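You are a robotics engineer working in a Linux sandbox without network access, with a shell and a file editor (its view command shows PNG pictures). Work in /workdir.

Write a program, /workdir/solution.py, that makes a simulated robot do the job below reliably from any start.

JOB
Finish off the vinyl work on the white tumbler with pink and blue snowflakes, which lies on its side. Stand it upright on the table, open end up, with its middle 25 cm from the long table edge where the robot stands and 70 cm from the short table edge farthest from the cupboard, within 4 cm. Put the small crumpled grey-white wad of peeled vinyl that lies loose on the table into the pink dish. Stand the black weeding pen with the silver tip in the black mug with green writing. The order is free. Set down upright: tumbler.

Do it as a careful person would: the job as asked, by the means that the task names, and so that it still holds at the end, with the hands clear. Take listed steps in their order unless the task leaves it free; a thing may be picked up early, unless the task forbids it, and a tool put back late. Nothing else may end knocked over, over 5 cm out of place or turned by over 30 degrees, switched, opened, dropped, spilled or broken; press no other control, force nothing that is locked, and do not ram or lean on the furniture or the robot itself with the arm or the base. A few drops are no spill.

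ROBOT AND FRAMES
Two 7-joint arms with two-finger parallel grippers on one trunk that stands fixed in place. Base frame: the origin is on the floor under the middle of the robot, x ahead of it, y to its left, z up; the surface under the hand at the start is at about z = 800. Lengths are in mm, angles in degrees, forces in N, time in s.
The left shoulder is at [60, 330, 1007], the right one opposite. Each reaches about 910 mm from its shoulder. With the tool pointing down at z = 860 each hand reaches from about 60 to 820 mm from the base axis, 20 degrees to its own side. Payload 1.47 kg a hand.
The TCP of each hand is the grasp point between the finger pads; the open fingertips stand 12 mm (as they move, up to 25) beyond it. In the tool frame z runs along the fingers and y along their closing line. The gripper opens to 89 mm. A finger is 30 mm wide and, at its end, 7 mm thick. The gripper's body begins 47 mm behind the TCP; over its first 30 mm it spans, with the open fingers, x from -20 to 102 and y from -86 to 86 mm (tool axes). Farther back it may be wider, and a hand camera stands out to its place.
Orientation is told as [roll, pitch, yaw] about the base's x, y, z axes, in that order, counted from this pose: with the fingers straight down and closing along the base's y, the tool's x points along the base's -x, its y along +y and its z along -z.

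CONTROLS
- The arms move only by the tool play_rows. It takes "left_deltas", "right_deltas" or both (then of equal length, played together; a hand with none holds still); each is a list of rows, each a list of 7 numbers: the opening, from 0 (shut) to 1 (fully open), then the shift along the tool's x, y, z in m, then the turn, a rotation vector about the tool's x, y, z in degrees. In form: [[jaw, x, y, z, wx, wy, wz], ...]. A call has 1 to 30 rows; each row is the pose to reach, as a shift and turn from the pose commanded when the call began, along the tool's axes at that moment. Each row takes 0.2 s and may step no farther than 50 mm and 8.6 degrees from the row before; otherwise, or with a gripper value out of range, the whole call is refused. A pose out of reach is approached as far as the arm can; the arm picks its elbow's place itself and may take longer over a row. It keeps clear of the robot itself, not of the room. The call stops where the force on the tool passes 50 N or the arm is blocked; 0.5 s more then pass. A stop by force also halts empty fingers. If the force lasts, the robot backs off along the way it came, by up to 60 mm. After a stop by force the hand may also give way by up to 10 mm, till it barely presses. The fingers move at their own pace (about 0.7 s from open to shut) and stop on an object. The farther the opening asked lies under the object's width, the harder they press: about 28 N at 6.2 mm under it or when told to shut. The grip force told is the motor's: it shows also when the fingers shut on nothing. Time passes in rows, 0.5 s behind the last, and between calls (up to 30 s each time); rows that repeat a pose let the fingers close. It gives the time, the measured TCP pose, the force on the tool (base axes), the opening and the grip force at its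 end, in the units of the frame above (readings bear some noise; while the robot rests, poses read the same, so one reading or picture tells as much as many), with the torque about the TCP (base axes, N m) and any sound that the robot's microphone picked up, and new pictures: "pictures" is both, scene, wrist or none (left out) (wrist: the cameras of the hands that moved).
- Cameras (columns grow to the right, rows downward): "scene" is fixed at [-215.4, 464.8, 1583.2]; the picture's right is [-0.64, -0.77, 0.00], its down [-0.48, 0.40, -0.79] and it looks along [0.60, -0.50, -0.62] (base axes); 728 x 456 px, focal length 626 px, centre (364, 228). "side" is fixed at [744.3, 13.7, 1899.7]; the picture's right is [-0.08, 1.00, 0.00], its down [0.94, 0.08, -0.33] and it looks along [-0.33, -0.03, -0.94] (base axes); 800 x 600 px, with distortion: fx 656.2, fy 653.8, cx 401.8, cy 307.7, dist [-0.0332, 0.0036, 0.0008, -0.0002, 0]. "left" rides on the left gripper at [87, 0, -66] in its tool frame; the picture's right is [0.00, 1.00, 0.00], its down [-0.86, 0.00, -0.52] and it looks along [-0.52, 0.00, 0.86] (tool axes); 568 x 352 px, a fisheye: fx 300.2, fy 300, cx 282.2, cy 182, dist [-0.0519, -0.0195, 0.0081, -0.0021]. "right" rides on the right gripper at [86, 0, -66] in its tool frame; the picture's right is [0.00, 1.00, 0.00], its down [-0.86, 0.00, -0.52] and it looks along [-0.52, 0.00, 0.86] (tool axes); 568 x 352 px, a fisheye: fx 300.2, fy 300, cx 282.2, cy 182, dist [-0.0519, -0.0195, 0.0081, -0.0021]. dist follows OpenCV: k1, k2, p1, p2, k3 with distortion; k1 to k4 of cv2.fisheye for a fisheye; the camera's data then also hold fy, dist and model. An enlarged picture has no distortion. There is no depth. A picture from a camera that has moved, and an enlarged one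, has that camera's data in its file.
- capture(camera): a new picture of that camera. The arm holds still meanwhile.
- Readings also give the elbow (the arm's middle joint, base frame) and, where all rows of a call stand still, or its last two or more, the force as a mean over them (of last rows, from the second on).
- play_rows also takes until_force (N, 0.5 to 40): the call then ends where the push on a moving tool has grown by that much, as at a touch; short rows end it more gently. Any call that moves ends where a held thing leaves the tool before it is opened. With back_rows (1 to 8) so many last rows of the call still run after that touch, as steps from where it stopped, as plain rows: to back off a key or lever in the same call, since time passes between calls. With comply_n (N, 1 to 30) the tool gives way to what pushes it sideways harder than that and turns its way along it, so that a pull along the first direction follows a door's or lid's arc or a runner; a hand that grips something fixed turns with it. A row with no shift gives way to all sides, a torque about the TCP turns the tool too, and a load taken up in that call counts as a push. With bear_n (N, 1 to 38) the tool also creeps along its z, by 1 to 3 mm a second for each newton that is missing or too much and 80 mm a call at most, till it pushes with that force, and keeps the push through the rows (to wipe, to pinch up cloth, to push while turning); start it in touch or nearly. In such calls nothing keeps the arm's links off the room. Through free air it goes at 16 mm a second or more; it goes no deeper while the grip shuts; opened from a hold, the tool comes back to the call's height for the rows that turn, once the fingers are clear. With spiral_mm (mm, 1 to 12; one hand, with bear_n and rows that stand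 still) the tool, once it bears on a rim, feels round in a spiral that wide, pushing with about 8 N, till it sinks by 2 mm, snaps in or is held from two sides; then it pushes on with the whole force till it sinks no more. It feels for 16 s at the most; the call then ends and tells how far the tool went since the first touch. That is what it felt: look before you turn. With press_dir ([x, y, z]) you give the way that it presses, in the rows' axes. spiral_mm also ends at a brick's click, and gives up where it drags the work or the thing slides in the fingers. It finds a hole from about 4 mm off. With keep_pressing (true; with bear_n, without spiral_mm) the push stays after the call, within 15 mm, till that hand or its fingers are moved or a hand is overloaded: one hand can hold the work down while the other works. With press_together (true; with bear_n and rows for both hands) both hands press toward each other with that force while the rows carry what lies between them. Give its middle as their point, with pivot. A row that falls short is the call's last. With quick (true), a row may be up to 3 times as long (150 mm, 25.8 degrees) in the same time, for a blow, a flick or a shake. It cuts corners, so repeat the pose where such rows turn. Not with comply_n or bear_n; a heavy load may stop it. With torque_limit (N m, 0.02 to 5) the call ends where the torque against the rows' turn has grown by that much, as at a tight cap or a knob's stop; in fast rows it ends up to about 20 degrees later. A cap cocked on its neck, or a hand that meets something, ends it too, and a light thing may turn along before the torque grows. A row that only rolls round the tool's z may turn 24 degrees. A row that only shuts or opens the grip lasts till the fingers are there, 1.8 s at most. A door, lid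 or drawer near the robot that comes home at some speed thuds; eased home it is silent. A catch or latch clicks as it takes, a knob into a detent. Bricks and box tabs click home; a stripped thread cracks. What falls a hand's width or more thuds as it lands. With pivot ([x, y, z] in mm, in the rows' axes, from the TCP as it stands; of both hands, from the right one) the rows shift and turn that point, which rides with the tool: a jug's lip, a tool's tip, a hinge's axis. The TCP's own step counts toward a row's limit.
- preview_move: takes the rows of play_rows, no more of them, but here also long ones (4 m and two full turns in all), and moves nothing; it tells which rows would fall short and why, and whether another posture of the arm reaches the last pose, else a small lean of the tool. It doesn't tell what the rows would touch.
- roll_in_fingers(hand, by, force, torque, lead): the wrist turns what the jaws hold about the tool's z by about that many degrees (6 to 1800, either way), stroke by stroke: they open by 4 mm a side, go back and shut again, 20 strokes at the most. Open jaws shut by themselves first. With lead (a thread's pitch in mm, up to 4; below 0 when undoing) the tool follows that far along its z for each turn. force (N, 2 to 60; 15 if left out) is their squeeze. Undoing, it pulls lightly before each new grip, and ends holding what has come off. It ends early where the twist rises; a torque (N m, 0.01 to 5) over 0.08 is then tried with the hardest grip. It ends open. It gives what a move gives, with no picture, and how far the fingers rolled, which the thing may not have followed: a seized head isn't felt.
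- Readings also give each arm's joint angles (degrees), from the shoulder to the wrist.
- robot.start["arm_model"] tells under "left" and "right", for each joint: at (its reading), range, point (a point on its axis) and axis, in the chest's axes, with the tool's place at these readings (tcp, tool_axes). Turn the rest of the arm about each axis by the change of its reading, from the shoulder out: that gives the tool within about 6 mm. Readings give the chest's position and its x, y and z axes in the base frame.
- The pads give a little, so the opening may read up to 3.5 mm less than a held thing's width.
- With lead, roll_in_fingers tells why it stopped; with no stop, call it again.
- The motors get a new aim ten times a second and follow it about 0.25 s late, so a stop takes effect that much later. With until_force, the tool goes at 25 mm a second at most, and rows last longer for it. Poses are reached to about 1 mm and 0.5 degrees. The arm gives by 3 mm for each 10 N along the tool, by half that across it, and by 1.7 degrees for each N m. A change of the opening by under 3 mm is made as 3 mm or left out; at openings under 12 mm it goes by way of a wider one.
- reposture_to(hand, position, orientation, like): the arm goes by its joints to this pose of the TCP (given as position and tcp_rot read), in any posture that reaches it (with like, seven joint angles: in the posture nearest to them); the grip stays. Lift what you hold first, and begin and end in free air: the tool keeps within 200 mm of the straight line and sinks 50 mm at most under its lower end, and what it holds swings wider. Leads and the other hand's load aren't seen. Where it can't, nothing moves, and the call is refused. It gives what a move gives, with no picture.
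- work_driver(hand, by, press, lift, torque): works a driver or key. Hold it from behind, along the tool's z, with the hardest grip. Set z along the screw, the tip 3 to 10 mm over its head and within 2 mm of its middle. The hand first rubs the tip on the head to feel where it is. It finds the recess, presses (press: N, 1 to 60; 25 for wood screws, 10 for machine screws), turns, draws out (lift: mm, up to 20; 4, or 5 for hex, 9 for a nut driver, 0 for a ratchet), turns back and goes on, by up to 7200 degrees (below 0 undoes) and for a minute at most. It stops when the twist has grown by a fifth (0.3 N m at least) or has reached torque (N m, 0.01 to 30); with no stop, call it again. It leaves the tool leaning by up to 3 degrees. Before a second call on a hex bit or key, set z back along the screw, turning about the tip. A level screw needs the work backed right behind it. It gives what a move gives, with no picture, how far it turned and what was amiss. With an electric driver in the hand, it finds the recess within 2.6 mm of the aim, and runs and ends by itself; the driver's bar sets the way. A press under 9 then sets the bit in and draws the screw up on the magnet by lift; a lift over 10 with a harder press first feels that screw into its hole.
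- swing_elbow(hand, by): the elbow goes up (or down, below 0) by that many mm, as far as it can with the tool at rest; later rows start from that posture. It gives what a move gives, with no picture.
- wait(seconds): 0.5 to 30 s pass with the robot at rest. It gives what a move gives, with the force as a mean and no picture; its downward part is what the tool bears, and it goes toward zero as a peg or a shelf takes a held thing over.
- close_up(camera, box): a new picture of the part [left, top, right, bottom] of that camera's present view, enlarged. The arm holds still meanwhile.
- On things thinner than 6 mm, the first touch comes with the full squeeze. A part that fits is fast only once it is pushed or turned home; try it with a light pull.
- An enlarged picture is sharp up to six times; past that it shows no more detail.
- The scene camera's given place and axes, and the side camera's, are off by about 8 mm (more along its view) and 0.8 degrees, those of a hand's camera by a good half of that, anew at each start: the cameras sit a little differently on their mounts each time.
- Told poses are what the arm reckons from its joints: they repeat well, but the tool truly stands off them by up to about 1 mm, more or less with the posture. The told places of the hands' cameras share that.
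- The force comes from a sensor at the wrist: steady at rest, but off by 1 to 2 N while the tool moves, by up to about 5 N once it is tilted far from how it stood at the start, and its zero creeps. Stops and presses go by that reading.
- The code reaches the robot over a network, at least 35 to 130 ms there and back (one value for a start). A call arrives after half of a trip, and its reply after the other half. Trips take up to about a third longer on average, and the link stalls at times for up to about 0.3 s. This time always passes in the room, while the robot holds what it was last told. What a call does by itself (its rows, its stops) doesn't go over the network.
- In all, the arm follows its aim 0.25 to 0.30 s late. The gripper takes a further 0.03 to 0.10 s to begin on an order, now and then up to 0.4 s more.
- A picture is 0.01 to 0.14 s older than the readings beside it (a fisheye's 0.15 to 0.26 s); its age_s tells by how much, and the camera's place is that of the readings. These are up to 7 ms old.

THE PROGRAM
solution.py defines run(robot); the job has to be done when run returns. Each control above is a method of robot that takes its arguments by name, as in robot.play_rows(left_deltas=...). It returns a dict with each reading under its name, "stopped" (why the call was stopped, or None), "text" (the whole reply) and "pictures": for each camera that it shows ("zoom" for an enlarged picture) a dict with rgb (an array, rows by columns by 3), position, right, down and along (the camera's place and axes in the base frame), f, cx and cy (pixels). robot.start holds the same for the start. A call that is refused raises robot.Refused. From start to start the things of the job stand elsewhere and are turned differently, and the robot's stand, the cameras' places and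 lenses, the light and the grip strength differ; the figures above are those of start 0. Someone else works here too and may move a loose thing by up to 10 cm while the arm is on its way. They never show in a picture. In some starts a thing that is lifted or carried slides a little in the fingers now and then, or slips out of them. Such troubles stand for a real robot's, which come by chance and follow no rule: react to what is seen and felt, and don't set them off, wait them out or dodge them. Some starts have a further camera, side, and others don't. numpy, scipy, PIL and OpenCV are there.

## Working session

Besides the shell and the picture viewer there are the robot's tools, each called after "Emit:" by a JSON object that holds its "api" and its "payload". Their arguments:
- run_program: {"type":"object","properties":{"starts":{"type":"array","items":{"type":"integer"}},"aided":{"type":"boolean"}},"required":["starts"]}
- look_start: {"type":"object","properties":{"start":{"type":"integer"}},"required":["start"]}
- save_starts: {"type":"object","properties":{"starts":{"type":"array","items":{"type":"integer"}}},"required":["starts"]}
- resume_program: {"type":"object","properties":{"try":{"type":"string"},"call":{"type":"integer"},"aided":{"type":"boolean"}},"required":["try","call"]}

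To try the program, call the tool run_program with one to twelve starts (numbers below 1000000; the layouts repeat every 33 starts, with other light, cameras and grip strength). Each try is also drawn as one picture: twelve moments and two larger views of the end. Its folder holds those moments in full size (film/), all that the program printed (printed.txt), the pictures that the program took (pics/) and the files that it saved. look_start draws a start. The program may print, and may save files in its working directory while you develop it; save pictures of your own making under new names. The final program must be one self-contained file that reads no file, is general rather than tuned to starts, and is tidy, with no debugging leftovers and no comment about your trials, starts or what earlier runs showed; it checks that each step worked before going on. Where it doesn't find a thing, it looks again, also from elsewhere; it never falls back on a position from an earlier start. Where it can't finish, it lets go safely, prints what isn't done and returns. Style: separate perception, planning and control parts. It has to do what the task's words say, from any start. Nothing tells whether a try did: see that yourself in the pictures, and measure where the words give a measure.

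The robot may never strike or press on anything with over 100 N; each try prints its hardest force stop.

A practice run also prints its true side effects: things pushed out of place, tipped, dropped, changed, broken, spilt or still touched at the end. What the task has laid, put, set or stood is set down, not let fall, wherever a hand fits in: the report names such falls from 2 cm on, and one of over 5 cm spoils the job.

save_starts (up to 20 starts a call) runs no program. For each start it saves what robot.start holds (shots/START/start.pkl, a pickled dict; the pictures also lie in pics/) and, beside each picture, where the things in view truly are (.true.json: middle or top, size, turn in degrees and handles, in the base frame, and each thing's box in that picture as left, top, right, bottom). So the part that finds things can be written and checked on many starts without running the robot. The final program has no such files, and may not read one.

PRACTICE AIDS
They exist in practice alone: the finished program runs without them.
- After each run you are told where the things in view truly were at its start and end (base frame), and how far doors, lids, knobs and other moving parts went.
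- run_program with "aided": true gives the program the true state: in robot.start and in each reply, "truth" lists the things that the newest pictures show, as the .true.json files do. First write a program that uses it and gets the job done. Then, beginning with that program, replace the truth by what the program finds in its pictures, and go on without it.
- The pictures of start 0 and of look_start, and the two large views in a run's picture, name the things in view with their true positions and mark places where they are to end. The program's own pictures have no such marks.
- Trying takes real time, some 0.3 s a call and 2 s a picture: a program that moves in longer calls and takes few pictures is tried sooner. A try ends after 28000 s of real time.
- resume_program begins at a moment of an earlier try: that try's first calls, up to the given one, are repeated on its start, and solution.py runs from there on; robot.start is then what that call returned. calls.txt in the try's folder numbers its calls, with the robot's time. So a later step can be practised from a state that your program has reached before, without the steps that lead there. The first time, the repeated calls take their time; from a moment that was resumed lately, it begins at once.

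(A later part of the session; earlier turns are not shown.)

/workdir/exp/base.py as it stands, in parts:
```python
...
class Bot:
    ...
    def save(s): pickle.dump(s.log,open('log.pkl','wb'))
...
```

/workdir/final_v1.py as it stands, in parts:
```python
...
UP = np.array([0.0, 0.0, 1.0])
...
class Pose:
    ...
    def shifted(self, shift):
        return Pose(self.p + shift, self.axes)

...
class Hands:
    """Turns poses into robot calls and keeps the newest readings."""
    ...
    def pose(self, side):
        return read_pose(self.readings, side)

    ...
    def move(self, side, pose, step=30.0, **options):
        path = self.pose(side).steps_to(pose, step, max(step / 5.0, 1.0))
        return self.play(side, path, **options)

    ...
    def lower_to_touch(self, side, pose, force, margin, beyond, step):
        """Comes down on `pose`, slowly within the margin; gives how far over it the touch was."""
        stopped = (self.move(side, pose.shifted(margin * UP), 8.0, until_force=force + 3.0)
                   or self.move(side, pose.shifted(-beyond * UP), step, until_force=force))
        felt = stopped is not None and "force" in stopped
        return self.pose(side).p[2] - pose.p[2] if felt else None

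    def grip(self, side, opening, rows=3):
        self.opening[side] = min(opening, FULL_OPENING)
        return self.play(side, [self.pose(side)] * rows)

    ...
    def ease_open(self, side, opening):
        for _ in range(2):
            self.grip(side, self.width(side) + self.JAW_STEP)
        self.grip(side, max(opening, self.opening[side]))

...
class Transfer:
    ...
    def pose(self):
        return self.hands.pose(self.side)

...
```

Emit:
{"api": "run_program", "payload": {"starts": [23,24,25,27,30,74], "aided": true}}

```text
start 23: the program ran to its end; ended at 311 s after 217 calls; force stops 0; side effects: tumbler was dropped, not set down; snowflake tumbler was let fall 7 cm into its place; picture: runs/038_start23/film.png
truly, at the start (base frame, mm): snowflake tumbler middle [638.0, 163.0, 837.0], turned -112.0 degrees; craft table top [630.0, 150.0, 800.0], turned -90.0 degrees; vinyl wad middle [498.0, 139.0, 806.0], turned -122.0 degrees; scrap dish middle [504.0, -113.0, 815.0], turned 23.0 degrees; weeding pen middle [248.0, 9.0, 807.0], turned -90.0 degrees; steel mug middle [259.0, -162.0, 844.0], turned 143.0 degrees; vinyl overhang middle [542.0, 201.0, 836.0], its own corners [[538.0, 202.0, 800.0], [538.0, 202.0, 800.0], [546.0, 199.0, 800.0], [546.0, 199.0, 800.0]], 39% lying open; vinyl wad middle [517.0, -107.0, 811.0], turned 23.0 degrees; long vinyl strip middle [603.0, 149.0, 812.0], its own corners [[644.0, 120.0, 826.0], [550.0, 185.0, 802.0], [554.0, 189.0, 801.0], [645.0, 121.0, 821.0]], 100% lying open; tumbler cradle middle [545.0, -270.0, 821.0], turned -90.0 degrees; size label middle [695.0, -312.0, 950.0], turned 0.0 degrees
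truly, at the end (base frame, mm): snowflake tumbler middle [431.0, 297.0, 903.0], turned 5.0 degrees; craft table top [630.0, 150.0, 800.0], turned -90.0 degrees; vinyl wad middle [491.0, -122.0, 810.0], turned -104.0 degrees; scrap dish middle [504.0, -113.0, 815.0], turned 23.0 degrees; weeding pen middle [271.0, -195.0, 875.0], turned -110.0 degrees; steel mug middle [260.0, -163.0, 844.0], turned 143.0 degrees; epoxy cup middle [485.0, 650.0, 831.0], turned -90.0 degrees; resin ball middle [502.0, 479.0, 823.0], turned -90.0 degrees; microfibre cloth middle [543.0, -608.0, 803.0], its own corners [[466.0, -533.0, 803.0], [470.0, -680.0, 805.0], [617.0, -680.0, 804.0], [613.0, -533.0, 803.0]], 100% lying open; long vinyl strip middle [452.0, 325.0, 876.0], its own corners [[466.0, 314.0, 924.0], [436.0, 332.0, 814.0], [431.0, 333.0, 815.0], [464.0, 319.0, 925.0]], 32% lying open; eye bolt middle [550.0, 484.0, 808.0], turned 100.0 degrees; paint brush middle [545.0, -480.0, 804.0], turned -2.0 degrees; vinyl squeegee middle [490.0, -401.0, 805.0], turned -82.0 degrees; epoxy brush middle [465.0, 840.0, 804.0], turned -87.0 degrees; heat gun switch middle [639.0, 735.0, 857.0], turned to -12.0 degrees (shut -12.0, open 12.0); resin ball middle [620.0, 473.0, 826.0], turned -90.0 degrees
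truly, parts that move: weeding pen button slides from 0 (shut) to 5 (open) mm: -0 at the start, -0 to -0 on the way, -0 at the end; UV lamp key slides from 0 (shut) to 2 (open) mm: -0 at the start, -0 to -0 on the way, -0 at the end; heat gun switch turns from -12 (shut) to 12 (open) degrees: -12 at the start, -12 to -12 on the way, -12 at the end; kitchen scale tare button slides from 0 (shut) to 2 (open) mm: -0 at the start, -0 to -0 on the way, -0 at the end
Done: put the wad of vinyl into the pink dish
Done: stand the weeding pen in the black mug
Done: stand the tumbler upright at its place

start 24: the program ran to its end; ended at 483 s after 368 calls; force stops 0; side effects: none; picture: runs/038_start24/film.png
truly, at the start (base frame, mm): snowflake tumbler middle [638.0, 113.0, 837.0], turned -112.0 degrees; craft table top [630.0, 100.0, 800.0], turned -90.0 degrees; vinyl wad middle [279.0, 255.0, 806.0], turned 153.0 degrees; scrap dish middle [573.0, -74.0, 815.0], turned -137.0 degrees; weeding pen middle [248.0, -41.0, 807.0], turned -90.0 degrees; steel mug middle [336.0, -250.0, 844.0], turned -168.0 degrees; vinyl overhang middle [542.0, 151.0, 836.0], its own corners [[537.0, 152.0, 800.0], [538.0, 152.0, 800.0], [546.0, 149.0, 800.0], [546.0, 149.0, 800.0]], 39% lying open; resin ball middle [502.0, 429.0, 823.0], turned -90.0 degrees; long vinyl strip middle [603.0, 99.0, 812.0], its own corners [[644.0, 70.0, 826.0], [550.0, 135.0, 802.0], [554.0, 139.0, 801.0], [645.0, 71.0, 821.0]], 100% lying open; eye bolt middle [550.0, 434.0, 808.0], turned 100.0 degrees; resin ball middle [620.0, 423.0, 826.0], turned -90.0 degrees; weeding pen button middle [315.0, -40.0, 806.0], slid to -0.0 (shut 0.0, open 5.0); tool tray middle [609.0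, 454.0, 804.0], turned -77.0 degrees; vinyl wad middle [562.0, -84.0, 811.0], turned -137.0 degrees
truly, at the end (base frame, mm): snowflake tumbler middle [431.0, 250.0, 903.0], turned -51.0 degrees; craft table top [630.0, 100.0, 800.0], turned -90.0 degrees; vinyl wad middle [574.0, -67.0, 807.0], turned -179.0 degrees; scrap dish middle [573.0, -74.0, 815.0], turned -137.0 degrees; weeding pen middle [346.0, -303.0, 876.0], turned -149.0 degrees; steel mug middle [337.0, -257.0, 844.0], turned -168.0 degrees; epoxy cup middle [485.0, 600.0, 831.0], turned -90.0 degrees; weeding pen button middle [349.0, -312.0, 942.0], slid to -0.0 (shut 0.0, open 5.0); resin ball middle [502.0, 429.0, 823.0], turned -90.0 degrees; paint brush middle [545.0, -530.0, 804.0], turned -2.0 degrees; microfibre cloth middle [543.0, -658.0, 803.0], its own corners [[466.0, -583.0, 803.0], [470.0, -730.0, 805.0], [617.0, -730.0, 804.0], [613.0, -583.0, 803.0]], 100% lying open; vinyl squeegee middle [490.0, -451.0, 805.0], turned -82.0 degrees; epoxy brush middle [465.0, 790.0, 804.0], turned -87.0 degrees; heat gun switch middle [639.0, 685.0, 857.0], turned to -12.0 degrees (shut -12.0, open 12.0); eye bolt middle [550.0, 434.0, 808.0], turned 100.0 degrees; heat gun middle [613.0, 685.0, 827.0], turned -90.0 degrees
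truly, parts that move: weeding pen button slides from 0 (shut) to 5 (open) mm: -0 at the start, -0 to -0 on the way, -0 at the end; UV lamp key slides from 0 (shut) to 2 (open) mm: -0 at the start, -0 to -0 on the way, -0 at the end; heat gun switch turns from -12 (shut) to 12 (open) degrees: -12 at the start, -12 to -12 on the way, -12 at the end; kitchen scale tare button slides from 0 (shut) to 2 (open) mm: -0 at the start, -0 to -0 on the way, -0 at the end
Setback: the wad slipped out of the fingers
Setback: the tumbler slipped out of the fingers
Setback: the tumbler slipped out of the fingers
Done: put the wad of vinyl into the pink dish
Done: stand the weeding pen in the black mug
Done: stand the tumbler upright at its place

start 25: the program ran to its end; ended at 320 s after 215 calls; force stops 0; side effects: none; picture: runs/038_start25/film.png
truly, at the start (base frame, mm): snowflake tumbler middle [688.0, 163.0, 837.0], turned -112.0 degrees; craft table top [680.0, 150.0, 800.0], turned -90.0 degrees; vinyl wad middle [414.0, 91.0, 806.0], turned 38.0 degrees; scrap dish middle [525.0, -121.0, 815.0], turned -130.0 degrees; weeding pen middle [298.0, 9.0, 807.0], turned -90.0 degrees; steel mug middle [346.0, -230.0, 844.0], turned -2.0 degrees; weeding pen button middle [365.0, 10.0, 806.0], slid to -0.0 (shut 0.0, open 5.0); vinyl wad middle [516.0, -133.0, 811.0], turned -130.0 degrees; vinyl overhang middle [592.0, 201.0, 836.0], its own corners [[588.0, 202.0, 800.0], [588.0, 202.0, 800.0], [596.0, 199.0, 800.0], [596.0, 199.0, 800.0]], 39% lying open; tumbler cradle middle [595.0, -270.0, 821.0], turned -90.0 degrees
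truly, at the end (base frame, mm): snowflake tumbler middle [479.0, 300.0, 903.0], turned -14.0 degrees; craft table top [680.0, 150.0, 800.0], turned -90.0 degrees; vinyl wad middle [535.0, -109.0, 810.0], turned 92.0 degrees; scrap dish middle [525.0, -121.0, 815.0], turned -130.0 degrees; weeding pen middle [361.0, -241.0, 875.0], turned -123.0 degrees; steel mug middle [348.0, -231.0, 844.0], turned -5.0 degrees; epoxy cup middle [535.0, 650.0, 831.0], turned -90.0 degrees; short vinyl strip middle [459.0, 329.0, 872.0], its own corners [[444.0, 312.0, 817.0], [476.0, 337.0, 929.0], [481.0, 337.0, 927.0], [446.0, 317.0, 815.0]], 25% lying open; resin ball middle [552.0, 479.0, 823.0], turned -90.0 degrees; weeding pen button middle [368.0, -253.0, 941.0], slid to -0.0 (shut 0.0, open 5.0); long vinyl strip middle [508.0, 320.0, 876.0], its own corners [[516.0, 304.0, 925.0], [497.0, 332.0, 814.0], [492.0, 335.0, 816.0], [515.0, 309.0, 927.0]], 21% lying open; microfibre cloth middle [593.0, -608.0, 803.0], its own corners [[516.0, -533.0, 803.0], [520.0, -680.0, 805.0], [667.0, -680.0, 804.0], [663.0, -533.0, 803.0]], 100% lying open; eye bolt middle [600.0, 484.0, 808.0], turned 100.0 degrees; paint brush middle [595.0, -480.0, 804.0], turned -2.0 degrees; vinyl squeegee middle [540.0, -401.0, 805.0], turned -82.0 degrees; epoxy brush middle [515.0, 840.0, 804.0], turned -87.0 degrees
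truly, parts that move: weeding pen button slides from 0 (shut) to 5 (open) mm: -0 at the start, -0 to -0 on the way, -0 at the end; UV lamp key slides from 0 (shut) to 2 (open) mm: -0 at the start, -0 to -0 on the way, -0 at the end; heat gun switch turns from -12 (shut) to 12 (open) degrees: -12 at the start, -12 to -12 on the way, -12 at the end; kitchen scale tare button slides from 0 (shut) to 2 (open) mm: -0 at the start, -0 to -0 on the way, -0 at the end
Done: put the wad of vinyl into the pink dish
Done: stand the weeding pen in the black mug
Done: stand the tumbler upright at its place

start 27: the program ran to its end; ended at 307 s after 212 calls; force stops 0; side effects: none; picture: runs/038_start27/film.png
truly, at the start (base frame, mm): snowflake tumbler middle [688.0, 163.0, 837.0], turned -111.0 degrees; vinyl wad middle [296.0, -60.0, 806.0], turned -163.0 degrees; scrap dish middle [425.0, 115.0, 815.0], turned -67.0 degrees; weeding pen middle [298.0, 9.0, 807.0], turned -90.0 degrees; steel mug middle [422.0, -235.0, 844.0], turned -59.0 degrees; vinyl wad middle [431.0, 102.0, 811.0], turned -67.0 degrees; vinyl overhang middle [592.0, 201.0, 836.0], its own corners [[587.0, 202.0, 800.0], [587.0, 202.0, 800.0], [596.0, 199.0, 800.0], [596.0, 199.0, 800.0]], 39% lying open; tumbler cradle middle [595.0, -270.0, 821.0], turned -90.0 degrees
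truly, at the end (base frame, mm): snowflake tumbler middle [480.0, 300.0, 904.0], turned -19.0 degrees; craft table top [680.0, 150.0, 800.0], turned -90.0 degrees; vinyl wad middle [414.0, 128.0, 810.0], turned -152.0 degrees; scrap dish middle [424.0, 115.0, 815.0], turned -66.0 degrees; weeding pen middle [459.0, -250.0, 876.0], turned -106.0 degrees; steel mug middle [425.0, -237.0, 844.0], turned -61.0 degrees; epoxy cup middle [535.0, 650.0, 831.0], turned -90.0 degrees; resin ball middle [552.0, 479.0, 823.0], turned -90.0 degrees; weeding pen button middle [469.0, -258.0, 942.0], slid to -0.0 (shut 0.0, open 5.0); long vinyl strip middle [511.0, 317.0, 879.0], its own corners [[516.0, 298.0, 927.0], [502.0, 334.0, 817.0], [498.0, 337.0, 819.0], [516.0, 303.0, 929.0]], 23% lying open; microfibre cloth middle [593.0, -607.0, 803.0], its own corners [[516.0, -533.0, 803.0], [520.0, -680.0, 805.0], [667.0, -680.0, 804.0], [663.0, -533.0, 803.0]], 100% lying open; eye bolt middle [600.0, 484.0, 808.0], turned 100.0 degrees; paint brush middle [595.0, -480.0, 804.0], turned -2.0 degrees; vinyl squeegee middle [540.0, -401.0, 805.0], turned -82.0 degrees; epoxy brush middle [515.0, 840.0, 804.0], turned -87.0 degrees
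truly, parts that move: weeding pen button slides from 0 (shut) to 5 (open) mm: -0 at the start, -0 to -0 on the way, -0 at the end; UV lamp key slides from 0 (shut) to 2 (open) mm: -0 at the start, -0 to -0 on the way, -0 at the end; heat gun switch turns from -12 (shut) to 12 (open) degrees: -12 at the start, -12 to -12 on the way, -12 at the end; kitchen scale tare button slides from 0 (shut) to 2 (open) mm: -0 at the start, -0 to -0 on the way, -0 at the end; UV lamp tray slides from 0 (shut) to 85 (open) mm: 0 at the start, 0 to 0 on the way, 0 at the end
Done: put the wad of vinyl into the pink dish
Done: stand the weeding pen in the black mug
Done: stand the tumbler upright at its place

start 30: the program ran to its end; ended at 333 s after 222 calls; force stops 0; side effects: none; picture: runs/038_start30/film.png
truly, at the start (base frame, mm): snowflake tumbler middle [638.0, 13.0, 837.0], turned -112.0 degrees; craft table top [630.0, 0.0, 800.0], turned -90.0 degrees; vinyl wad middle [335.0, 35.0, 806.0], turned 157.0 degrees; scrap dish middle [400.0, -99.0, 815.0], turned 34.0 degrees; weeding pen middle [248.0, -141.0, 807.0], turned -90.0 degrees; steel mug middle [382.0, -265.0, 844.0], turned -71.0 degrees; vinyl overhang middle [542.0, 51.0, 836.0], its own corners [[537.0, 52.0, 800.0], [538.0, 52.0, 800.0], [546.0, 49.0, 800.0], [546.0, 49.0, 800.0]], 39% lying open; weeding pen button middle [315.0, -140.0, 806.0], slid to -0.0 (shut 0.0, open 5.0); vinyl wad middle [412.0, -91.0, 811.0], turned 34.0 degrees; resin ball middle [502.0, 329.0, 823.0], turned -90.0 degrees; eye bolt middle [550.0, 334.0, 808.0], turned 100.0 degrees; resin ball middle [620.0, 323.0, 826.0], turned -90.0 degrees
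truly, at the end (base frame, mm): snowflake tumbler middle [437.0, 149.0, 905.0], turned -85.0 degrees; craft table top [630.0, 0.0, 800.0], turned -90.0 degrees; vinyl wad middle [388.0, -108.0, 810.0], turned 87.0 degrees; scrap dish middle [400.0, -99.0, 815.0], turned 34.0 degrees; weeding pen middle [423.0, -274.0, 876.0], turned -102.0 degrees; steel mug middle [382.0, -265.0, 844.0], turned -71.0 degrees; epoxy cup middle [485.0, 500.0, 831.0], turned -90.0 degrees; epoxy brush middle [465.0, 690.0, 804.0], turned -87.0 degrees; vinyl squeegee middle [490.0, -551.0, 805.0], turned -82.0 degrees; weeding pen button middle [434.0, -280.0, 942.0], slid to -0.0 (shut 0.0, open 5.0); paint brush middle [545.0, -630.0, 804.0], turned -2.0 degrees; heat gun switch middle [639.0, 585.0, 857.0], turned to -12.0 degrees (shut -12.0, open 12.0); heat gun middle [613.0, 585.0, 827.0], turned -90.0 degrees; microfibre cloth middle [543.0, -758.0, 803.0], its own corners [[466.0, -683.0, 803.0], [470.0, -830.0, 805.0], [616.0, -830.0, 804.0], [613.0, -683.0, 803.0]], 100% lying open; tumbler cradle middle [545.0, -420.0, 821.0], turned -90.0 degrees; size label middle [695.0, -462.0, 950.0], turned 0.0 degrees
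truly, parts that move: weeding pen button slides from 0 (shut) to 5 (open) mm: -0 at the start, -0 to -0 on the way, -0 at the end; heat gun switch turns from -12 (shut) to 12 (open) degrees: -12 at the start, -12 to -12 on the way, -12 at the end; turner arbor turns from 0 (shut) to 360 (open) degrees: 0 at the start, 0 to 0 on the way, 0 at the end; UV lamp key slides from 0 (shut) to 2 (open) mm: -0 at the start, -0 to -0 on the way, -0 at the end
Done: put the wad of vinyl into the pink dish
Done: stand the weeding pen in the black mug
Done: stand the tumbler upright at its place

start 74: the program ran to its end; ended at 362 s after 259 calls; force stops 0; side effects: none; picture: runs/038_start74/film.png
truly, at the start (base frame, mm): snowflake tumbler middle [688.0, 113.0, 837.0], turned -112.0 degrees; craft table top [680.0, 100.0, 800.0], turned -90.0 degrees; vinyl wad middle [246.0, 270.0, 806.0], turned 12.0 degrees; scrap dish middle [454.0, 28.0, 815.0], turned 69.0 degrees; weeding pen middle [298.0, -41.0, 807.0], turned -90.0 degrees; steel mug middle [368.0, -222.0, 844.0], turned 132.0 degrees; vinyl wad middle [459.0, 42.0, 811.0], turned 69.0 degrees; vinyl overhang middle [592.0, 151.0, 836.0], its own corners [[587.0, 152.0, 800.0], [588.0, 152.0, 800.0], [596.0, 149.0, 800.0], [596.0, 149.0, 800.0]], 39% lying open
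truly, at the end (base frame, mm): snowflake tumbler middle [483.0, 250.0, 903.0], turned 15.0 degrees; craft table top [680.0, 100.0, 800.0], turned -90.0 degrees; vinyl wad middle [447.0, 13.0, 810.0], turned -64.0 degrees; scrap dish middle [454.0, 28.0, 815.0], turned 69.0 degrees; weeding pen middle [370.0, -262.0, 875.0], turned -119.0 degrees; steel mug middle [368.0, -225.0, 844.0], turned 134.0 degrees; epoxy cup middle [535.0, 600.0, 831.0], turned -90.0 degrees; weeding pen button middle [378.0, -273.0, 941.0], slid to -0.0 (shut 0.0, open 5.0); resin ball middle [552.0, 429.0, 823.0], turned -90.0 degrees; vinyl squeegee middle [540.0, -451.0, 805.0], turned -82.0 degrees; epoxy brush middle [515.0, 790.0, 804.0], turned -87.0 degrees; paint brush middle [595.0, -530.0, 804.0], turned -2.0 degrees; microfibre cloth middle [593.0, -658.0, 803.0], its own corners [[516.0, -583.0, 803.0], [520.0, -730.0, 805.0], [667.0, -730.0, 804.0], [663.0, -583.0, 803.0]], 100% lying open; eye bolt middle [600.0, 434.0, 808.0], turned 100.0 degrees
truly, parts that move: heat gun switch turns from -12 (shut) to 12 (open) degrees: -12 at the start, -12 to -12 on the way, -12 at the end; weeding pen button slides from 0 (shut) to 5 (open) mm: -0 at the start, -0 to -0 on the way, -0 at the end; kitchen scale tare button slides from 0 (shut) to 2 (open) mm: -0 at the start, -0 to -0 on the way, -0 at the end
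Setback: the wad began to roll between the fingers
Done: put the wad of vinyl into the pink dish
Done: stand the weeding pen in the black mug
Done: stand the tumbler upright at its place
```

```bash
cd /workdir && n=$(grep -n "confirm tumbler" runs/038_start23/trace.txt | tail -1 | cut -d: -f1); tail -n +$n runs/038_start23/trace.txt | sed -E 's/ (wad|dish|pen|mug)\[[^]]*\][-0-9\/]*//g' | cut -c1-200 | head -40
```

```text
confirm tumbler -> [0. 0. 0.]  
  # 185 266.7 play l 1 [649.7, 157.0, 927.4] F [0.7, 0.2, 0.1] w 88.9 0.0 
  # 186 270.7 play l 11 [641.8, 159.1, 842.8] F [0.3, 0.3, 0.1] w 88.9 0.1 
VIEW 37 left take bler[638,163,837]-112/90
tumbler_is_unmoved -> True  
  # 188 271.8 play l 1 [642.2, 159.1, 843.1] F [0.3, 0.2, 0.0] w 80.8 0.1 
  # 189 272.6 play l 1 [642.2, 159.1, 843.2] F [0.3, 0.3, 0.0] w 78.0 0.1 
  # 190 273.9 play l 1 [642.1, 158.8, 843.1] F [0.4, 0.0, 0.0] w 73.8 0.6 
  # 191 274.7 play l 1 [642.1, 158.9, 843.3] F [0.4, 0.2, 0.3] w 73.5 18.8 
  # 192 275.9 play l 3 [642.1, 158.9, 843.3] F [0.3, 0.2, -0.1] w 77.3 0.0 
  # 193 277.3 play l 3 [642.1, 158.8, 843.3] F [0.5, 0.2, 0.0] w 73.5 27.8 
VIEW 38 left take bler[637,161,837]-112/90
  # 195 278.6 play l 3 [641.5, 158.7, 873.3] F [0.1, 0.5, -3.1] w 73.5 27.2 
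     IN tumbler [-5.4 -0.2  6.8] tilt 90 z 829.0
  # 197 284.5 play l 25 [430.3, 294.1, 940.2] F [0.4, 0.3, -3.1] w 73.5 27.1 
     IN tumbler [-8.6 -0.3  6.7] tilt 0 z 828.0
carry_to_place -> Put P[429.9 293.  911.1] x90 z90 t85 o88.8  26.2s
VIEW 39 left put_tumbler bler[430,300,931]4/0
slide_by_print -> [ 1.5 -3.  -0.8]  
tumbler_in_hand -> Rod[-10.    0.    5.5] b0 z-0.12  
  # 199 285.9 play l 2 [430.0, 292.3, 925.6] F [0.6, 0.3, -2.6] w 73.5 27.6 
     IN tumbler [-9.  -0.1  6.6] tilt 1 z 813.0
  # 200 289.7 play l 28 [430.5, 293.4, 911.7] F [0.0, 0.3, -0.3] w 73.5 27.9 stopped in row 16 (left hand): the force on the tool changed by as much as was asked; the 
     IN tumbler [-8.1 -0.5  6.4] tilt 0 z 800.0
lower_to_touch left P[429.9 293.  911.1] x90 z90 t85 -> 0.637  7.4s
  # 201 290.5 play l 1 [430.5, 293.4, 911.7] F [-0.1, 0.3, 0.0] w 73.5 27.9 
     IN tumbler [-8.1 -0.5  6.4] tilt 0 z 800.0
  # 202 291.7 play l 3 [430.2, 293.4, 910.6] F [0.7, 0.2, -0.2] w 77.3 0.0 
  # 203 292.9 play l 3 [430.2, 293.4, 910.6] F [0.6, 0.3, -0.2] w 81.2 0.0 
  # 204 294.3 play l 3 [430.2, 293.4, 910.6] F [0.7, 0.4, -0.2] w 88.9 0.0 
  # 205 297.7 play l 14 [429.3, 209.0, 1029.0] F [0.4, 0.4, -0.3] w 88.9 0.0 
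  # 207 299.7 play l 6 [366.1, 271.7, 1151.5] F [0.3, 0.1, -0.4] w 88.9 0.1 
  # 208 303.0 repo l 0 [464.9, 295.1, 1154.9] F [0.3, 0.3, -0.1] w 88.9 0.0 
  # 210 305.1 play l 7 [389.8, 302.3, 1154.4] F [0.5, -0.3, 0.4] w 88.9 0.0 
VIEW 40 left check/tumbler/is_in_place bler[431,297,903]5/1
VIEW 41 left check/tumbler/is_in_place/zoom
find_standing_tumbler -> Rod[429.9 298.5 903.4] b0 z1.00  
is_in_place tumbler -> True  7.5s
  # 214 307.4 play l 7 [464.4, 296.1, 1154.7] F [0.3, -0.3, 0.1] w 88.9 0.0 
  # 215 309.2 repo l 0 [339.9, 600.2, 1139.4] F [0.0, -0.1, -0.2] w 88.9 0.1 
```

```bash
cd /workdir && cat runs/038_start23/printed.txt | tail -3; sed -n 193,210p runs/038_start23/calls.txt | tr '\n' ';'; cat > solution.py <<'EOF'
def run(robot):
    print(robot.start["t"], robot.start["left_position"], robot.start["left_grip_width"])
EOF
```

```text
Done: put the wad of vinyl into the pink dish
Done: stand the weeding pen in the black mug
Done: stand the tumbler upright at its place
193 277.3 s play_rows;194 277.4 s capture;195 278.6 s play_rows;196 278.9 s preview_move;197 284.5 s play_rows;198 284.6 s capture;199 285.9 s play_rows;200 289.7 s play_rows;201 290.5 s play_rows;202 291.7 s play_rows;203 292.9 s play_rows;204 294.3 s play_rows;205 297.7 s play_rows;206 297.9 s preview_move;207 299.7 s play_rows;208 303.0 s reposture_to;209 303.1 s preview_move;210 305.1 s play_rows;
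```

Emit:
{"api": "resume_program", "payload": {"try": "038_start23", "call": 203}}

```text
start 23: the program ran to its end; ended at 293 s after 0 calls; force stops 0; side effects: tumbler was dropped, not set down; snowflake tumbler was let fall 7 cm into its place; picture: runs/039_start23/film.png
truly, at the start (base frame, mm): snowflake tumbler middle [638.0, 163.0, 837.0], turned -112.0 degrees; craft table top [630.0, 150.0, 800.0], turned -90.0 degrees; vinyl wad middle [498.0, 139.0, 806.0], turned -122.0 degrees; scrap dish middle [504.0, -113.0, 815.0], turned 23.0 degrees; weeding pen middle [248.0, 9.0, 807.0], turned -90.0 degrees; steel mug middle [259.0, -162.0, 844.0], turned 143.0 degrees; vinyl overhang middle [542.0, 201.0, 836.0], its own corners [[538.0, 202.0, 800.0], [538.0, 202.0, 800.0], [546.0, 199.0, 800.0], [546.0, 199.0, 800.0]], 39% lying open; vinyl wad middle [517.0, -107.0, 811.0], turned 23.0 degrees; long vinyl strip middle [603.0, 149.0, 812.0], its own corners [[644.0, 120.0, 826.0], [550.0, 185.0, 802.0], [554.0, 189.0, 801.0], [645.0, 121.0, 821.0]], 100% lying open; tumbler cradle middle [545.0, -270.0, 821.0], turned -90.0 degrees; size label middle [695.0, -312.0, 950.0], turned 0.0 degrees
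truly, at the end (base frame, mm): snowflake tumbler middle [431.0, 297.0, 903.0], turned 5.0 degrees; craft table top [630.0, 150.0, 800.0], turned -90.0 degrees; vinyl wad middle [491.0, -122.0, 810.0], turned -104.0 degrees; scrap dish middle [504.0, -113.0, 815.0], turned 23.0 degrees; weeding pen middle [271.0, -195.0, 875.0], turned -110.0 degrees; steel mug middle [260.0, -163.0, 844.0], turned 143.0 degrees; vinyl overhang middle [430.0, 296.0, 802.0], its own corners [[428.0, 328.0, 800.0], [426.0, 330.0, 802.0], [426.0, 332.0, 805.0], [426.0, 332.0, 805.0]], 68% lying open; resin ball middle [502.0, 479.0, 823.0], turned -90.0 degrees; eye bolt middle [550.0, 484.0, 808.0], turned 100.0 degrees; resin ball middle [620.0, 473.0, 826.0], turned -90.0 degrees; tool tray middle [609.0, 504.0, 804.0], turned -77.0 degrees; key ring bag middle [673.0, 486.0, 811.0]; epoxy cup middle [485.0, 650.0, 831.0], turned -90.0 degrees; microfibre cloth middle [543.0, -608.0, 803.0], its own corners [[466.0, -533.0, 803.0], [470.0, -680.0, 805.0], [617.0, -680.0, 804.0], [613.0, -533.0, 803.0]], 100% lying open; glue bottle cap middle [822.0, 396.0, 920.0], turned -90.0 degrees; glue bottle middle [822.0, 396.0, 862.0], turned -90.0 degrees
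truly, parts that move: UV lamp key slides from 0 (shut) to 2 (open) mm: -0 at the start, -0 to -0 on the way, -0 at the end; heat gun switch turns from -12 (shut) to 12 (open) degrees: -12 at the start, -12 to -12 on the way, -12 at the end; kitchen scale tare button slides from 0 (shut) to 2 (open) mm: -0 at the start, -0 to -0 on the way, -0 at the end
292.9 [430.5, 293.3, 910.7] 81.2
```

Emit:
{"api": "resume_program", "payload": {"try": "038_start23", "call": 201}}

```text
start 23: the program ran to its end; ended at 291 s after 0 calls; force stops 0; side effects: tumbler is still touched; picture: runs/040_start23/film.png
truly, at the start (base frame, mm): snowflake tumbler middle [638.0, 163.0, 837.0], turned -112.0 degrees; craft table top [630.0, 150.0, 800.0], turned -90.0 degrees; vinyl wad middle [498.0, 139.0, 806.0], turned -122.0 degrees; scrap dish middle [504.0, -113.0, 815.0], turned 23.0 degrees; weeding pen middle [248.0, 9.0, 807.0], turned -90.0 degrees; steel mug middle [259.0, -162.0, 844.0], turned 143.0 degrees; vinyl overhang middle [542.0, 201.0, 836.0], its own corners [[538.0, 202.0, 800.0], [538.0, 202.0, 800.0], [546.0, 199.0, 800.0], [546.0, 199.0, 800.0]], 39% lying open; vinyl wad middle [517.0, -107.0, 811.0], turned 23.0 degrees; long vinyl strip middle [603.0, 149.0, 812.0], its own corners [[644.0, 120.0, 826.0], [550.0, 185.0, 802.0], [554.0, 189.0, 801.0], [645.0, 121.0, 821.0]], 100% lying open; tumbler cradle middle [545.0, -270.0, 821.0], turned -90.0 degrees; size label middle [695.0, -312.0, 950.0], turned 0.0 degrees
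truly, at the end (base frame, mm): snowflake tumbler middle [430.0, 299.0, 903.0], turned 4.0 degrees; craft table top [630.0, 150.0, 800.0], turned -90.0 degrees; vinyl wad middle [491.0, -122.0, 810.0], turned -104.0 degrees; scrap dish middle [504.0, -113.0, 815.0], turned 23.0 degrees; weeding pen middle [271.0, -195.0, 875.0], turned -110.0 degrees; steel mug middle [260.0, -163.0, 844.0], turned 143.0 degrees; vinyl overhang middle [430.0, 300.0, 800.0], its own corners [[428.0, 337.0, 795.0], [428.0, 337.0, 795.0], [428.0, 336.0, 805.0], [428.0, 336.0, 805.0]], 29% lying open; resin ball middle [502.0, 479.0, 823.0], turned -90.0 degrees; eye bolt middle [550.0, 484.0, 808.0], turned 100.0 degrees; resin ball middle [620.0, 473.0, 826.0], turned -90.0 degrees; tool tray middle [609.0, 504.0, 804.0], turned -77.0 degrees; key ring bag middle [673.0, 486.0, 811.0]; epoxy cup middle [485.0, 650.0, 831.0], turned -90.0 degrees; microfibre cloth middle [543.0, -608.0, 803.0], its own corners [[466.0, -533.0, 803.0], [470.0, -680.0, 805.0], [617.0, -680.0, 804.0], [613.0, -533.0, 803.0]], 100% lying open; glue bottle cap middle [822.0, 396.0, 920.0], turned -90.0 degrees; glue bottle middle [822.0, 396.0, 862.0], turned -90.0 degrees
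truly, parts that move: UV lamp key slides from 0 (shut) to 2 (open) mm: -0 at the start, -0 to -0 on the way, -0 at the end; heat gun switch turns from -12 (shut) to 12 (open) degrees: -12 at the start, -12 to -12 on the way, -12 at the end; kitchen scale tare button slides from 0 (shut) to 2 (open) mm: -0 at the start, -0 to -0 on the way, -0 at the end
290.5 [430.5, 293.3, 911.8] 73.5
```

```bash
cd /workdir && cat > solution.py <<'EOF'
import numpy as np
def show(tag,r):
    T={t['name']:t for t in r.get('truth',[])}
    t=T.get('snowflake tumbler'); o=T.get('vinyl overhang')
    print(tag,r.get('t'),r.get('left_position'),r.get('left_ft_force'),r.get('left_grip_width'),t and (t['centre'],t['tilt'],t['yaw'],t['foot_top_z']),o and o['centre'],[l for l in r['text'].split('\n') if 'heard' in l])
def run(robot):
    show('start',robot.capture(camera='scene'))
    r=robot.play_rows(left_deltas=[[77.0/88.8,0,0,0,0,0,0]],pictures='scene'); show('open',r)
    for k in range(8): show('cap',robot.capture(camera='scene'))
EOF
```

```text
(no output)
```

Emit:
{"api": "resume_program", "payload": {"try": "038_start23", "call": 201, "aided": true}}

```text
start 23: the program ran to its end; ended at 293 s after 10 calls; force stops 0; side effects: none; picture: runs/041_start23/film.png
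truly, at the start (base frame, mm): snowflake tumbler middle [638.0, 163.0, 837.0], turned -112.0 degrees; craft table top [630.0, 150.0, 800.0], turned -90.0 degrees; vinyl wad middle [498.0, 139.0, 806.0], turned -122.0 degrees; scrap dish middle [504.0, -113.0, 815.0], turned 23.0 degrees; weeding pen middle [248.0, 9.0, 807.0], turned -90.0 degrees; steel mug middle [259.0, -162.0, 844.0], turned 143.0 degrees; vinyl overhang middle [542.0, 201.0, 836.0], its own corners [[538.0, 202.0, 800.0], [538.0, 202.0, 800.0], [546.0, 199.0, 800.0], [546.0, 199.0, 800.0]], 39% lying open; vinyl wad middle [517.0, -107.0, 811.0], turned 23.0 degrees; long vinyl strip middle [603.0, 149.0, 812.0], its own corners [[644.0, 120.0, 826.0], [550.0, 185.0, 802.0], [554.0, 189.0, 801.0], [645.0, 121.0, 821.0]], 100% lying open; tumbler cradle middle [545.0, -270.0, 821.0], turned -90.0 degrees; size label middle [695.0, -312.0, 950.0], turned 0.0 degrees
truly, at the end (base frame, mm): snowflake tumbler middle [430.0, 307.0, 904.0], turned 4.0 degrees; craft table top [630.0, 150.0, 800.0], turned -90.0 degrees; vinyl wad middle [491.0, -122.0, 810.0], turned -104.0 degrees; scrap dish middle [504.0, -113.0, 815.0], turned 23.0 degrees; weeding pen middle [271.0, -195.0, 875.0], turned -110.0 degrees; steel mug middle [260.0, -163.0, 844.0], turned 143.0 degrees; short vinyl strip middle [403.0, 327.0, 873.0], its own corners [[393.0, 302.0, 819.0], [416.0, 343.0, 929.0], [421.0, 344.0, 927.0], [393.0, 307.0, 817.0]], 31% lying open; resin ball middle [502.0, 479.0, 823.0], turned -90.0 degrees; eye bolt middle [550.0, 484.0, 808.0], turned 100.0 degrees; resin ball middle [620.0, 473.0, 826.0], turned -90.0 degrees; tool tray middle [609.0, 504.0, 804.0], turned -77.0 degrees;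 key ring bag middle [673.0, 486.0, 811.0]; epoxy cup middle [485.0, 650.0, 831.0], turned -90.0 degrees; microfibre cloth middle [543.0, -608.0, 803.0], its own corners [[466.0, -533.0, 803.0], [470.0, -680.0, 805.0], [617.0, -680.0, 804.0], [613.0, -533.0, 803.0]], 100% lying open; glue bottle cap middle [822.0, 396.0, 920.0], turned -90.0 degrees; glue bottle middle [822.0, 396.0, 862.0], turned -90.0 degrees
start None None None None ([430.0, 299.0, 903.0], 0, 4.0, [800.0, 1005.0]) None []
open 291.9 [430.3, 293.5, 910.7] [0.6, 0.1, -0.2] 77.3 ([430.0, 307.0, 904.0], 4, 4.0, [800.0, 1009.0]) None []
cap None None None None ([430.0, 307.0, 904.0], 4, 4.0, [800.0, 1009.0]) None []
cap None None None None ([430.0, 307.0, 904.0], 4, 4.0, [800.0, 1009.0]) None []
cap None None None None ([430.0, 307.0, 904.0], 4, 4.0, [800.0, 1009.0]) None []
cap None None None None ([430.0, 307.0, 904.0], 4, 4.0, [800.0, 1009.0]) None []
cap None None None None ([430.0, 307.0, 904.0], 4, 4.0, [800.0, 1009.0]) None []
cap None None None None ([430.0, 307.0, 904.0], 4, 4.0, [800.0, 1009.0]) None []
cap None None None None ([430.0, 307.0, 904.0], 4, 4.0, [800.0, 1009.0]) None []
cap None None None None ([430.0, 307.0, 904.0], 4, 4.0, [800.0, 1009.0]) None []
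```

```bash
cd /workdir && cp final_v1.py solution.py && cat >> solution.py <<'EOF'


def show(tag,r):
    T={t['name']:t for t in r.get('truth',[])}
    t=T.get('snowflake tumbler'); o=T.get('vinyl overhang')
    print(tag,t and (t['centre'],t['tilt'],t['yaw'],t['foot_top_z']),o)
def run(robot):
    r=robot.capture(camera='scene'); show('start',r)
    for cam in ('scene','side'):
        try: r=robot.capture(camera=cam)
        except robot.Refused: continue
        p=r['pictures'][cam]; d=np.array([430,299,805.])-p['position']
        u,v=p['cx']+p['f']*(d@p['right'])/(d@p['along']),p['cy']+p['f']*(d@p['down'])/(d@p['along'])
        r=robot.close_up(camera=cam,box=[int(u-45),int(v-35),int(u+45),int(v+25)]); show(cam,r)
        cv2.imwrite(f'z_{cam}.png',r['pictures']['zoom']['rgb'][...,::-1])
EOF
```

```text
(no output)
```

Emit:
{"api": "resume_program", "payload": {"try": "038_start23", "call": 202, "aided": true}}

```text
start 23: the program ran to its end; ended at 292 s after 5 calls; force stops 0; side effects: tumbler was dropped, not set down; snowflake tumbler was let fall 7 cm into its place; picture: runs/042_start23/film.png
truly, at the start (base frame, mm): snowflake tumbler middle [638.0, 163.0, 837.0], turned -112.0 degrees; craft table top [630.0, 150.0, 800.0], turned -90.0 degrees; vinyl wad middle [498.0, 139.0, 806.0], turned -122.0 degrees; scrap dish middle [504.0, -113.0, 815.0], turned 23.0 degrees; weeding pen middle [248.0, 9.0, 807.0], turned -90.0 degrees; steel mug middle [259.0, -162.0, 844.0], turned 143.0 degrees; vinyl overhang middle [542.0, 201.0, 836.0], its own corners [[538.0, 202.0, 800.0], [538.0, 202.0, 800.0], [546.0, 199.0, 800.0], [546.0, 199.0, 800.0]], 39% lying open; vinyl wad middle [517.0, -107.0, 811.0], turned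 23.0 degrees; long vinyl strip middle [603.0, 149.0, 812.0], its own corners [[644.0, 120.0, 826.0], [550.0, 185.0, 802.0], [554.0, 189.0, 801.0], [645.0, 121.0, 821.0]], 100% lying open; tumbler cradle middle [545.0, -270.0, 821.0], turned -90.0 degrees; size label middle [695.0, -312.0, 950.0], turned 0.0 degrees
truly, at the end (base frame, mm): snowflake tumbler middle [431.0, 297.0, 903.0], turned 5.0 degrees; craft table top [630.0, 150.0, 800.0], turned -90.0 degrees; vinyl wad middle [491.0, -122.0, 810.0], turned -104.0 degrees; scrap dish middle [504.0, -113.0, 815.0], turned 23.0 degrees; weeding pen middle [271.0, -195.0, 875.0], turned -110.0 degrees; steel mug middle [260.0, -163.0, 844.0], turned 143.0 degrees; long vinyl strip middle [452.0, 325.0, 876.0], its own corners [[466.0, 314.0, 924.0], [436.0, 332.0, 814.0], [431.0, 333.0, 815.0], [464.0, 319.0, 925.0]], 32% lying open; short vinyl strip middle [403.0, 317.0, 872.0], its own corners [[393.0, 295.0, 818.0], [417.0, 331.0, 929.0], [421.0, 333.0, 927.0], [393.0, 300.0, 816.0]], 27% lying open; vinyl overhang middle [430.0, 296.0, 802.0], its own corners [[428.0, 328.0, 800.0], [426.0, 330.0, 802.0], [426.0, 332.0, 805.0], [426.0, 332.0, 805.0]], 68% lying open; resin ball middle [502.0, 479.0, 823.0], turned -90.0 degrees; eye bolt middle [550.0, 484.0, 808.0], turned 100.0 degrees; resin ball middle [620.0, 473.0, 826.0], turned -90.0 degrees; tool tray middle [609.0, 504.0, 804.0], turned -77.0 degrees; key ring bag middle [673.0, 486.0, 811.0]; epoxy cup middle [485.0, 650.0, 831.0], turned -90.0 degrees; microfibre cloth middle [543.0, -608.0, 803.0], its own corners [[466.0, -533.0, 803.0], [470.0, -680.0, 805.0], [617.0, -680.0, 804.0], [613.0, -533.0, 803.0]], 100% lying open
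start ([431.0, 297.0, 903.0], 1, 5.0, [800.0, 1006.0]) None
scene ([431.0, 297.0, 903.0], 1, 5.0, [800.0, 1006.0]) None
side ([431.0, 297.0, 903.0], 1, 5.0, [800.0, 1006.0]) {'name': 'vinyl overhang', 'centre': [430.0, 296.0, 802.0], 'corners': [[463.0, 313.0, 802.0], [427.0, 335.0, 803.0], [395.0, 283.0, 806.0], [447.0, 263.0, 802.0]], 'top_z': 806.0, 'own_corners': [[428.0, 328.0, 800.0], [426.0, 330.0, 802.0], [426.0, 332.0, 805.0], [426.0, 332.0, 805.0]], 'lies_open': 0.68}
```

```bash
cd /workdir && python3 - <<'EOF'
from PIL import Image
a=[Image.open(f'runs/042_start23/z_{c}.png').convert('RGB').resize((600,400)) for c in ('scene','side')]
M=Image.new('RGB',(1200,400)); M.paste(a[0],(0,0)); M.paste(a[1],(600,0)); M.save('dev/a.png')
EOF
grep -h "VIEW.*check/tumbler/is_in_place bler" runs/0*/trace.txt | sed -E 's/.*bler\[[0-9]+,[-0-9]+,([0-9]+)\][-0-9]+\/([0-9]+).*/z\1 tilt\2/' | sort | uniq -c
```

```text
     23 z837 tilt90
      9 z902 tilt0
     40 z903 tilt0
      5 z903 tilt1
      2 z904 tilt2
      3 z904 tilt3
      1 z905 tilt4
```

View /workdir/dev/a.png

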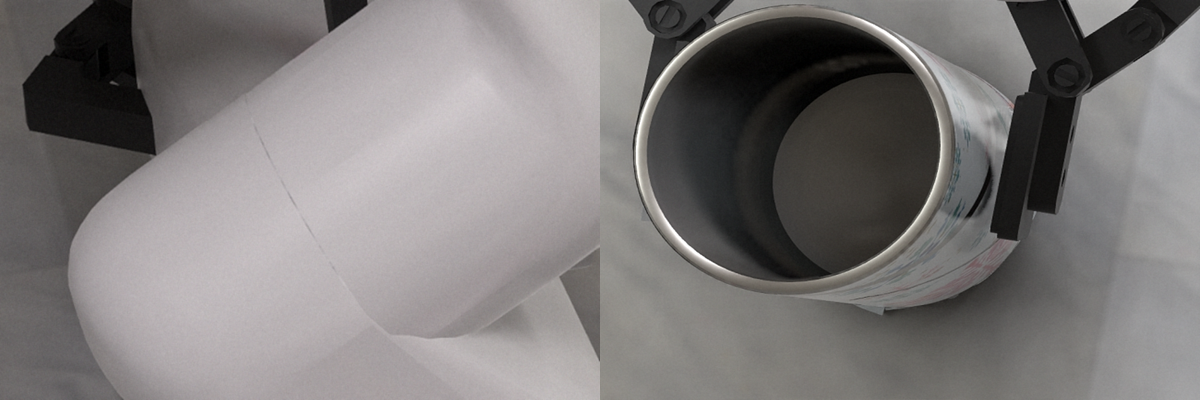

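```bash
cd /workdir && cat > exp/foot_head.py <<'EOF'


def peek(robot,tag,h=None):
    r=robot.capture(camera='side'); 
    T={t['name']:t for t in r.get('truth',[])}
    if 'vinyl overhang' not in T:
        p=r['pictures']['side']; d=np.array([430,299,805.])-p['position']
        u,v=p['cx']+p['f']*(d@p['right'])/(d@p['along']),p['cy']+p['f']*(d@p['down'])/(d@p['along'])
        r=robot.close_up(camera='side',box=[int(u-45),int(v-35),int(u+45),int(v+25)]); T.update({t['name']:t for t in r.get('truth',[])})
    t=T.get('snowflake tumbler'); o=T.get('vinyl overhang')
    I=lambda v:np.round(v).astype(int).tolist()
    print(tag,h and (h.readings['left_position'][2],h.readings['left_ft_force'],h.readings['left_torque'][0]),t and (I(t['centre']),t['tilt']),o and (I(o['centre'])[2],[int(c[2]) for c in o['own_corners']],o['lies_open']))
EOF
cat final_v1.py exp/foot_head.py > solution.py && cat >> solution.py <<'EOF'
def run(robot):
    h=Hands(robot); h.opening['left']=0.0; P=h.pose('left'); peek(robot,'start',h)
    for dz in (-6,-8,-9.5,-11,-12.5,-14,-15.5,-17,-18.5,-14,-8,0):
        h.move('left',P.shifted(dz*UP)); peek(robot,dz,h)
EOF
```

```text
(no output)
```

Emit:
{"api": "resume_program", "payload": {"try": "038_start23", "call": 199, "aided": true}}

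```text
start 23: the program ran to its end; ended at 297 s after 25 calls; force stops 0; side effects: tumbler is still touched; picture: runs/043_start23/film.png
truly, at the start (base frame, mm): snowflake tumbler middle [638.0, 163.0, 837.0], turned -112.0 degrees; craft table top [630.0, 150.0, 800.0], turned -90.0 degrees; vinyl wad middle [498.0, 139.0, 806.0], turned -122.0 degrees; scrap dish middle [504.0, -113.0, 815.0], turned 23.0 degrees; weeding pen middle [248.0, 9.0, 807.0], turned -90.0 degrees; steel mug middle [259.0, -162.0, 844.0], turned 143.0 degrees; vinyl overhang middle [542.0, 201.0, 836.0], its own corners [[538.0, 202.0, 800.0], [538.0, 202.0, 800.0], [546.0, 199.0, 800.0], [546.0, 199.0, 800.0]], 39% lying open; vinyl wad middle [517.0, -107.0, 811.0], turned 23.0 degrees; long vinyl strip middle [603.0, 149.0, 812.0], its own corners [[644.0, 120.0, 826.0], [550.0, 185.0, 802.0], [554.0, 189.0, 801.0], [645.0, 121.0, 821.0]], 100% lying open; tumbler cradle middle [545.0, -270.0, 821.0], turned -90.0 degrees; size label middle [695.0, -312.0, 950.0], turned 0.0 degrees
truly, at the end (base frame, mm): snowflake tumbler middle [430.0, 298.0, 922.0], turned 4.0 degrees; craft table top [630.0, 150.0, 800.0], turned -90.0 degrees; vinyl wad middle [491.0, -122.0, 810.0], turned -104.0 degrees; scrap dish middle [504.0, -113.0, 815.0], turned 23.0 degrees; weeding pen middle [271.0, -195.0, 875.0], turned -110.0 degrees; steel mug middle [260.0, -163.0, 844.0], turned 143.0 degrees; short vinyl strip middle [403.0, 319.0, 891.0], its own corners [[394.0, 298.0, 836.0], [416.0, 332.0, 948.0], [421.0, 334.0, 946.0], [394.0, 304.0, 834.0]], 25% lying open; vinyl overhang middle [431.0, 299.0, 821.0], its own corners [[428.0, 335.0, 817.0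], [429.0, 332.0, 819.0], [428.0, 335.0, 824.0], [428.0, 335.0, 824.0]], 59% lying open; resin ball middle [502.0, 479.0, 823.0], turned -90.0 degrees; eye bolt middle [550.0, 484.0, 808.0], turned 100.0 degrees; resin ball middle [620.0, 473.0, 826.0], turned -90.0 degrees; tool tray middle [609.0, 504.0, 804.0], turned -77.0 degrees; key ring bag middle [673.0, 486.0, 811.0]; epoxy cup middle [485.0, 650.0, 831.0], turned -90.0 degrees; microfibre cloth middle [543.0, -608.0, 803.0], its own corners [[466.0, -533.0, 803.0], [470.0, -680.0, 805.0], [617.0, -680.0, 804.0], [613.0, -533.0, 803.0]], 100% lying open; glue bottle cap middle [822.0, 396.0, 920.0], turned -90.0 degrees
truly, parts that move: UV lamp key slides from 0 (shut) to 2 (open) mm: -0 at the start, -0 to -0 on the way, -0 at the end; heat gun switch turns from -12 (shut) to 12 (open) degrees: -12 at the start, -12 to -12 on the way, -12 at the end; kitchen scale tare button slides from 0 (shut) to 2 (open) mm: -0 at the start, -0 to -0 on the way, -0 at the end
start (925.4, [0.6, 0.3, -2.6], -0.01) ([430, 298, 916], 0) (814, [809, 809, 818, 818], 0.28)
-6 (919.3, [0.5, 0.4, -2.8], 0.01) ([430, 298, 910], 0) (807, [803, 803, 812, 812], 0.28)
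-8 (917.5, [0.5, 0.4, -3.0], 0.04) ([430, 299, 908], 0) (806, [801, 801, 811, 811], 0.28)
-9.5 (915.9, [0.5, 0.3, -2.9], 0.04) ([430, 299, 907], 0) (804, [800, 800, 809, 809], 0.28)
-11 (914.5, [0.6, 0.3, -2.8], 0.02) ([430, 299, 905], 0) (803, [798, 798, 808, 808], 0.28)
-12.5 (913.1, [0.4, 0.3, -2.7], 0.0) ([430, 298, 904], 0) (801, [797, 797, 806, 806], 0.29)
-14 (912.0, [1.1, 0.4, 1.4], 0.01) ([431, 299, 903], 0) (802, [800, 800, 805, 805], 0.62)
-15.5 (912.0, [2.5, 1.3, 6.3], 0.07) ([431, 299, 903], 0) (802, [800, 800, 805, 805], 0.63)
-17 (911.8, [3.4, 1.1, 17.3], 0.16) ([431, 299, 903], 0) (802, [800, 800, 805, 805], 0.62)
-18.5 (906.3, [3.2, 1.4, 16.9], 0.25) ([431, 299, 903], 0) (802, [800, 800, 805, 805], 0.62)
-14 (906.7, [4.1, 2.6, 2.6], 0.32) ([430, 299, 903], 1) (802, [800, 801, 805, 805], 0.6)
-8 (916.1, [0.2, 0.5, -2.9], 0.05) ([429, 297, 913], 1) (812, [807, 809, 814, 814], 0.59)
0 (925.7, [0.6, 0.2, -3.2], 0.08) ([430, 298, 922], 0) (821, [817, 819, 824, 824], 0.59)
```

```bash
cd /workdir && cat final_v1.py exp/foot_head.py > solution.py && cat >> solution.py <<'EOF'
def run(robot):
    h=Hands(robot); h.opening['left']=0.0; P=h.pose('left').shifted(-14*UP); s='left'
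    for k in range(10):
        h.lower_to_touch(s,P,4.0,14.0,13.0,1.0); peek(robot,'touch',h)
        h.move(s,h.pose(s).shifted(-2.5*UP),1.5,until_force=8.0); peek(robot,' press',h)
        h.grip(s,77.0); peek(robot,'  open',h)
        h.grip(s,0.0); h.move(s,P.shifted(14*UP))
    h.lower_to_touch(s,P,4.0,14.0,13.0,1.0); h.ease_open(s,88)
EOF
```

```text
(no output)
```

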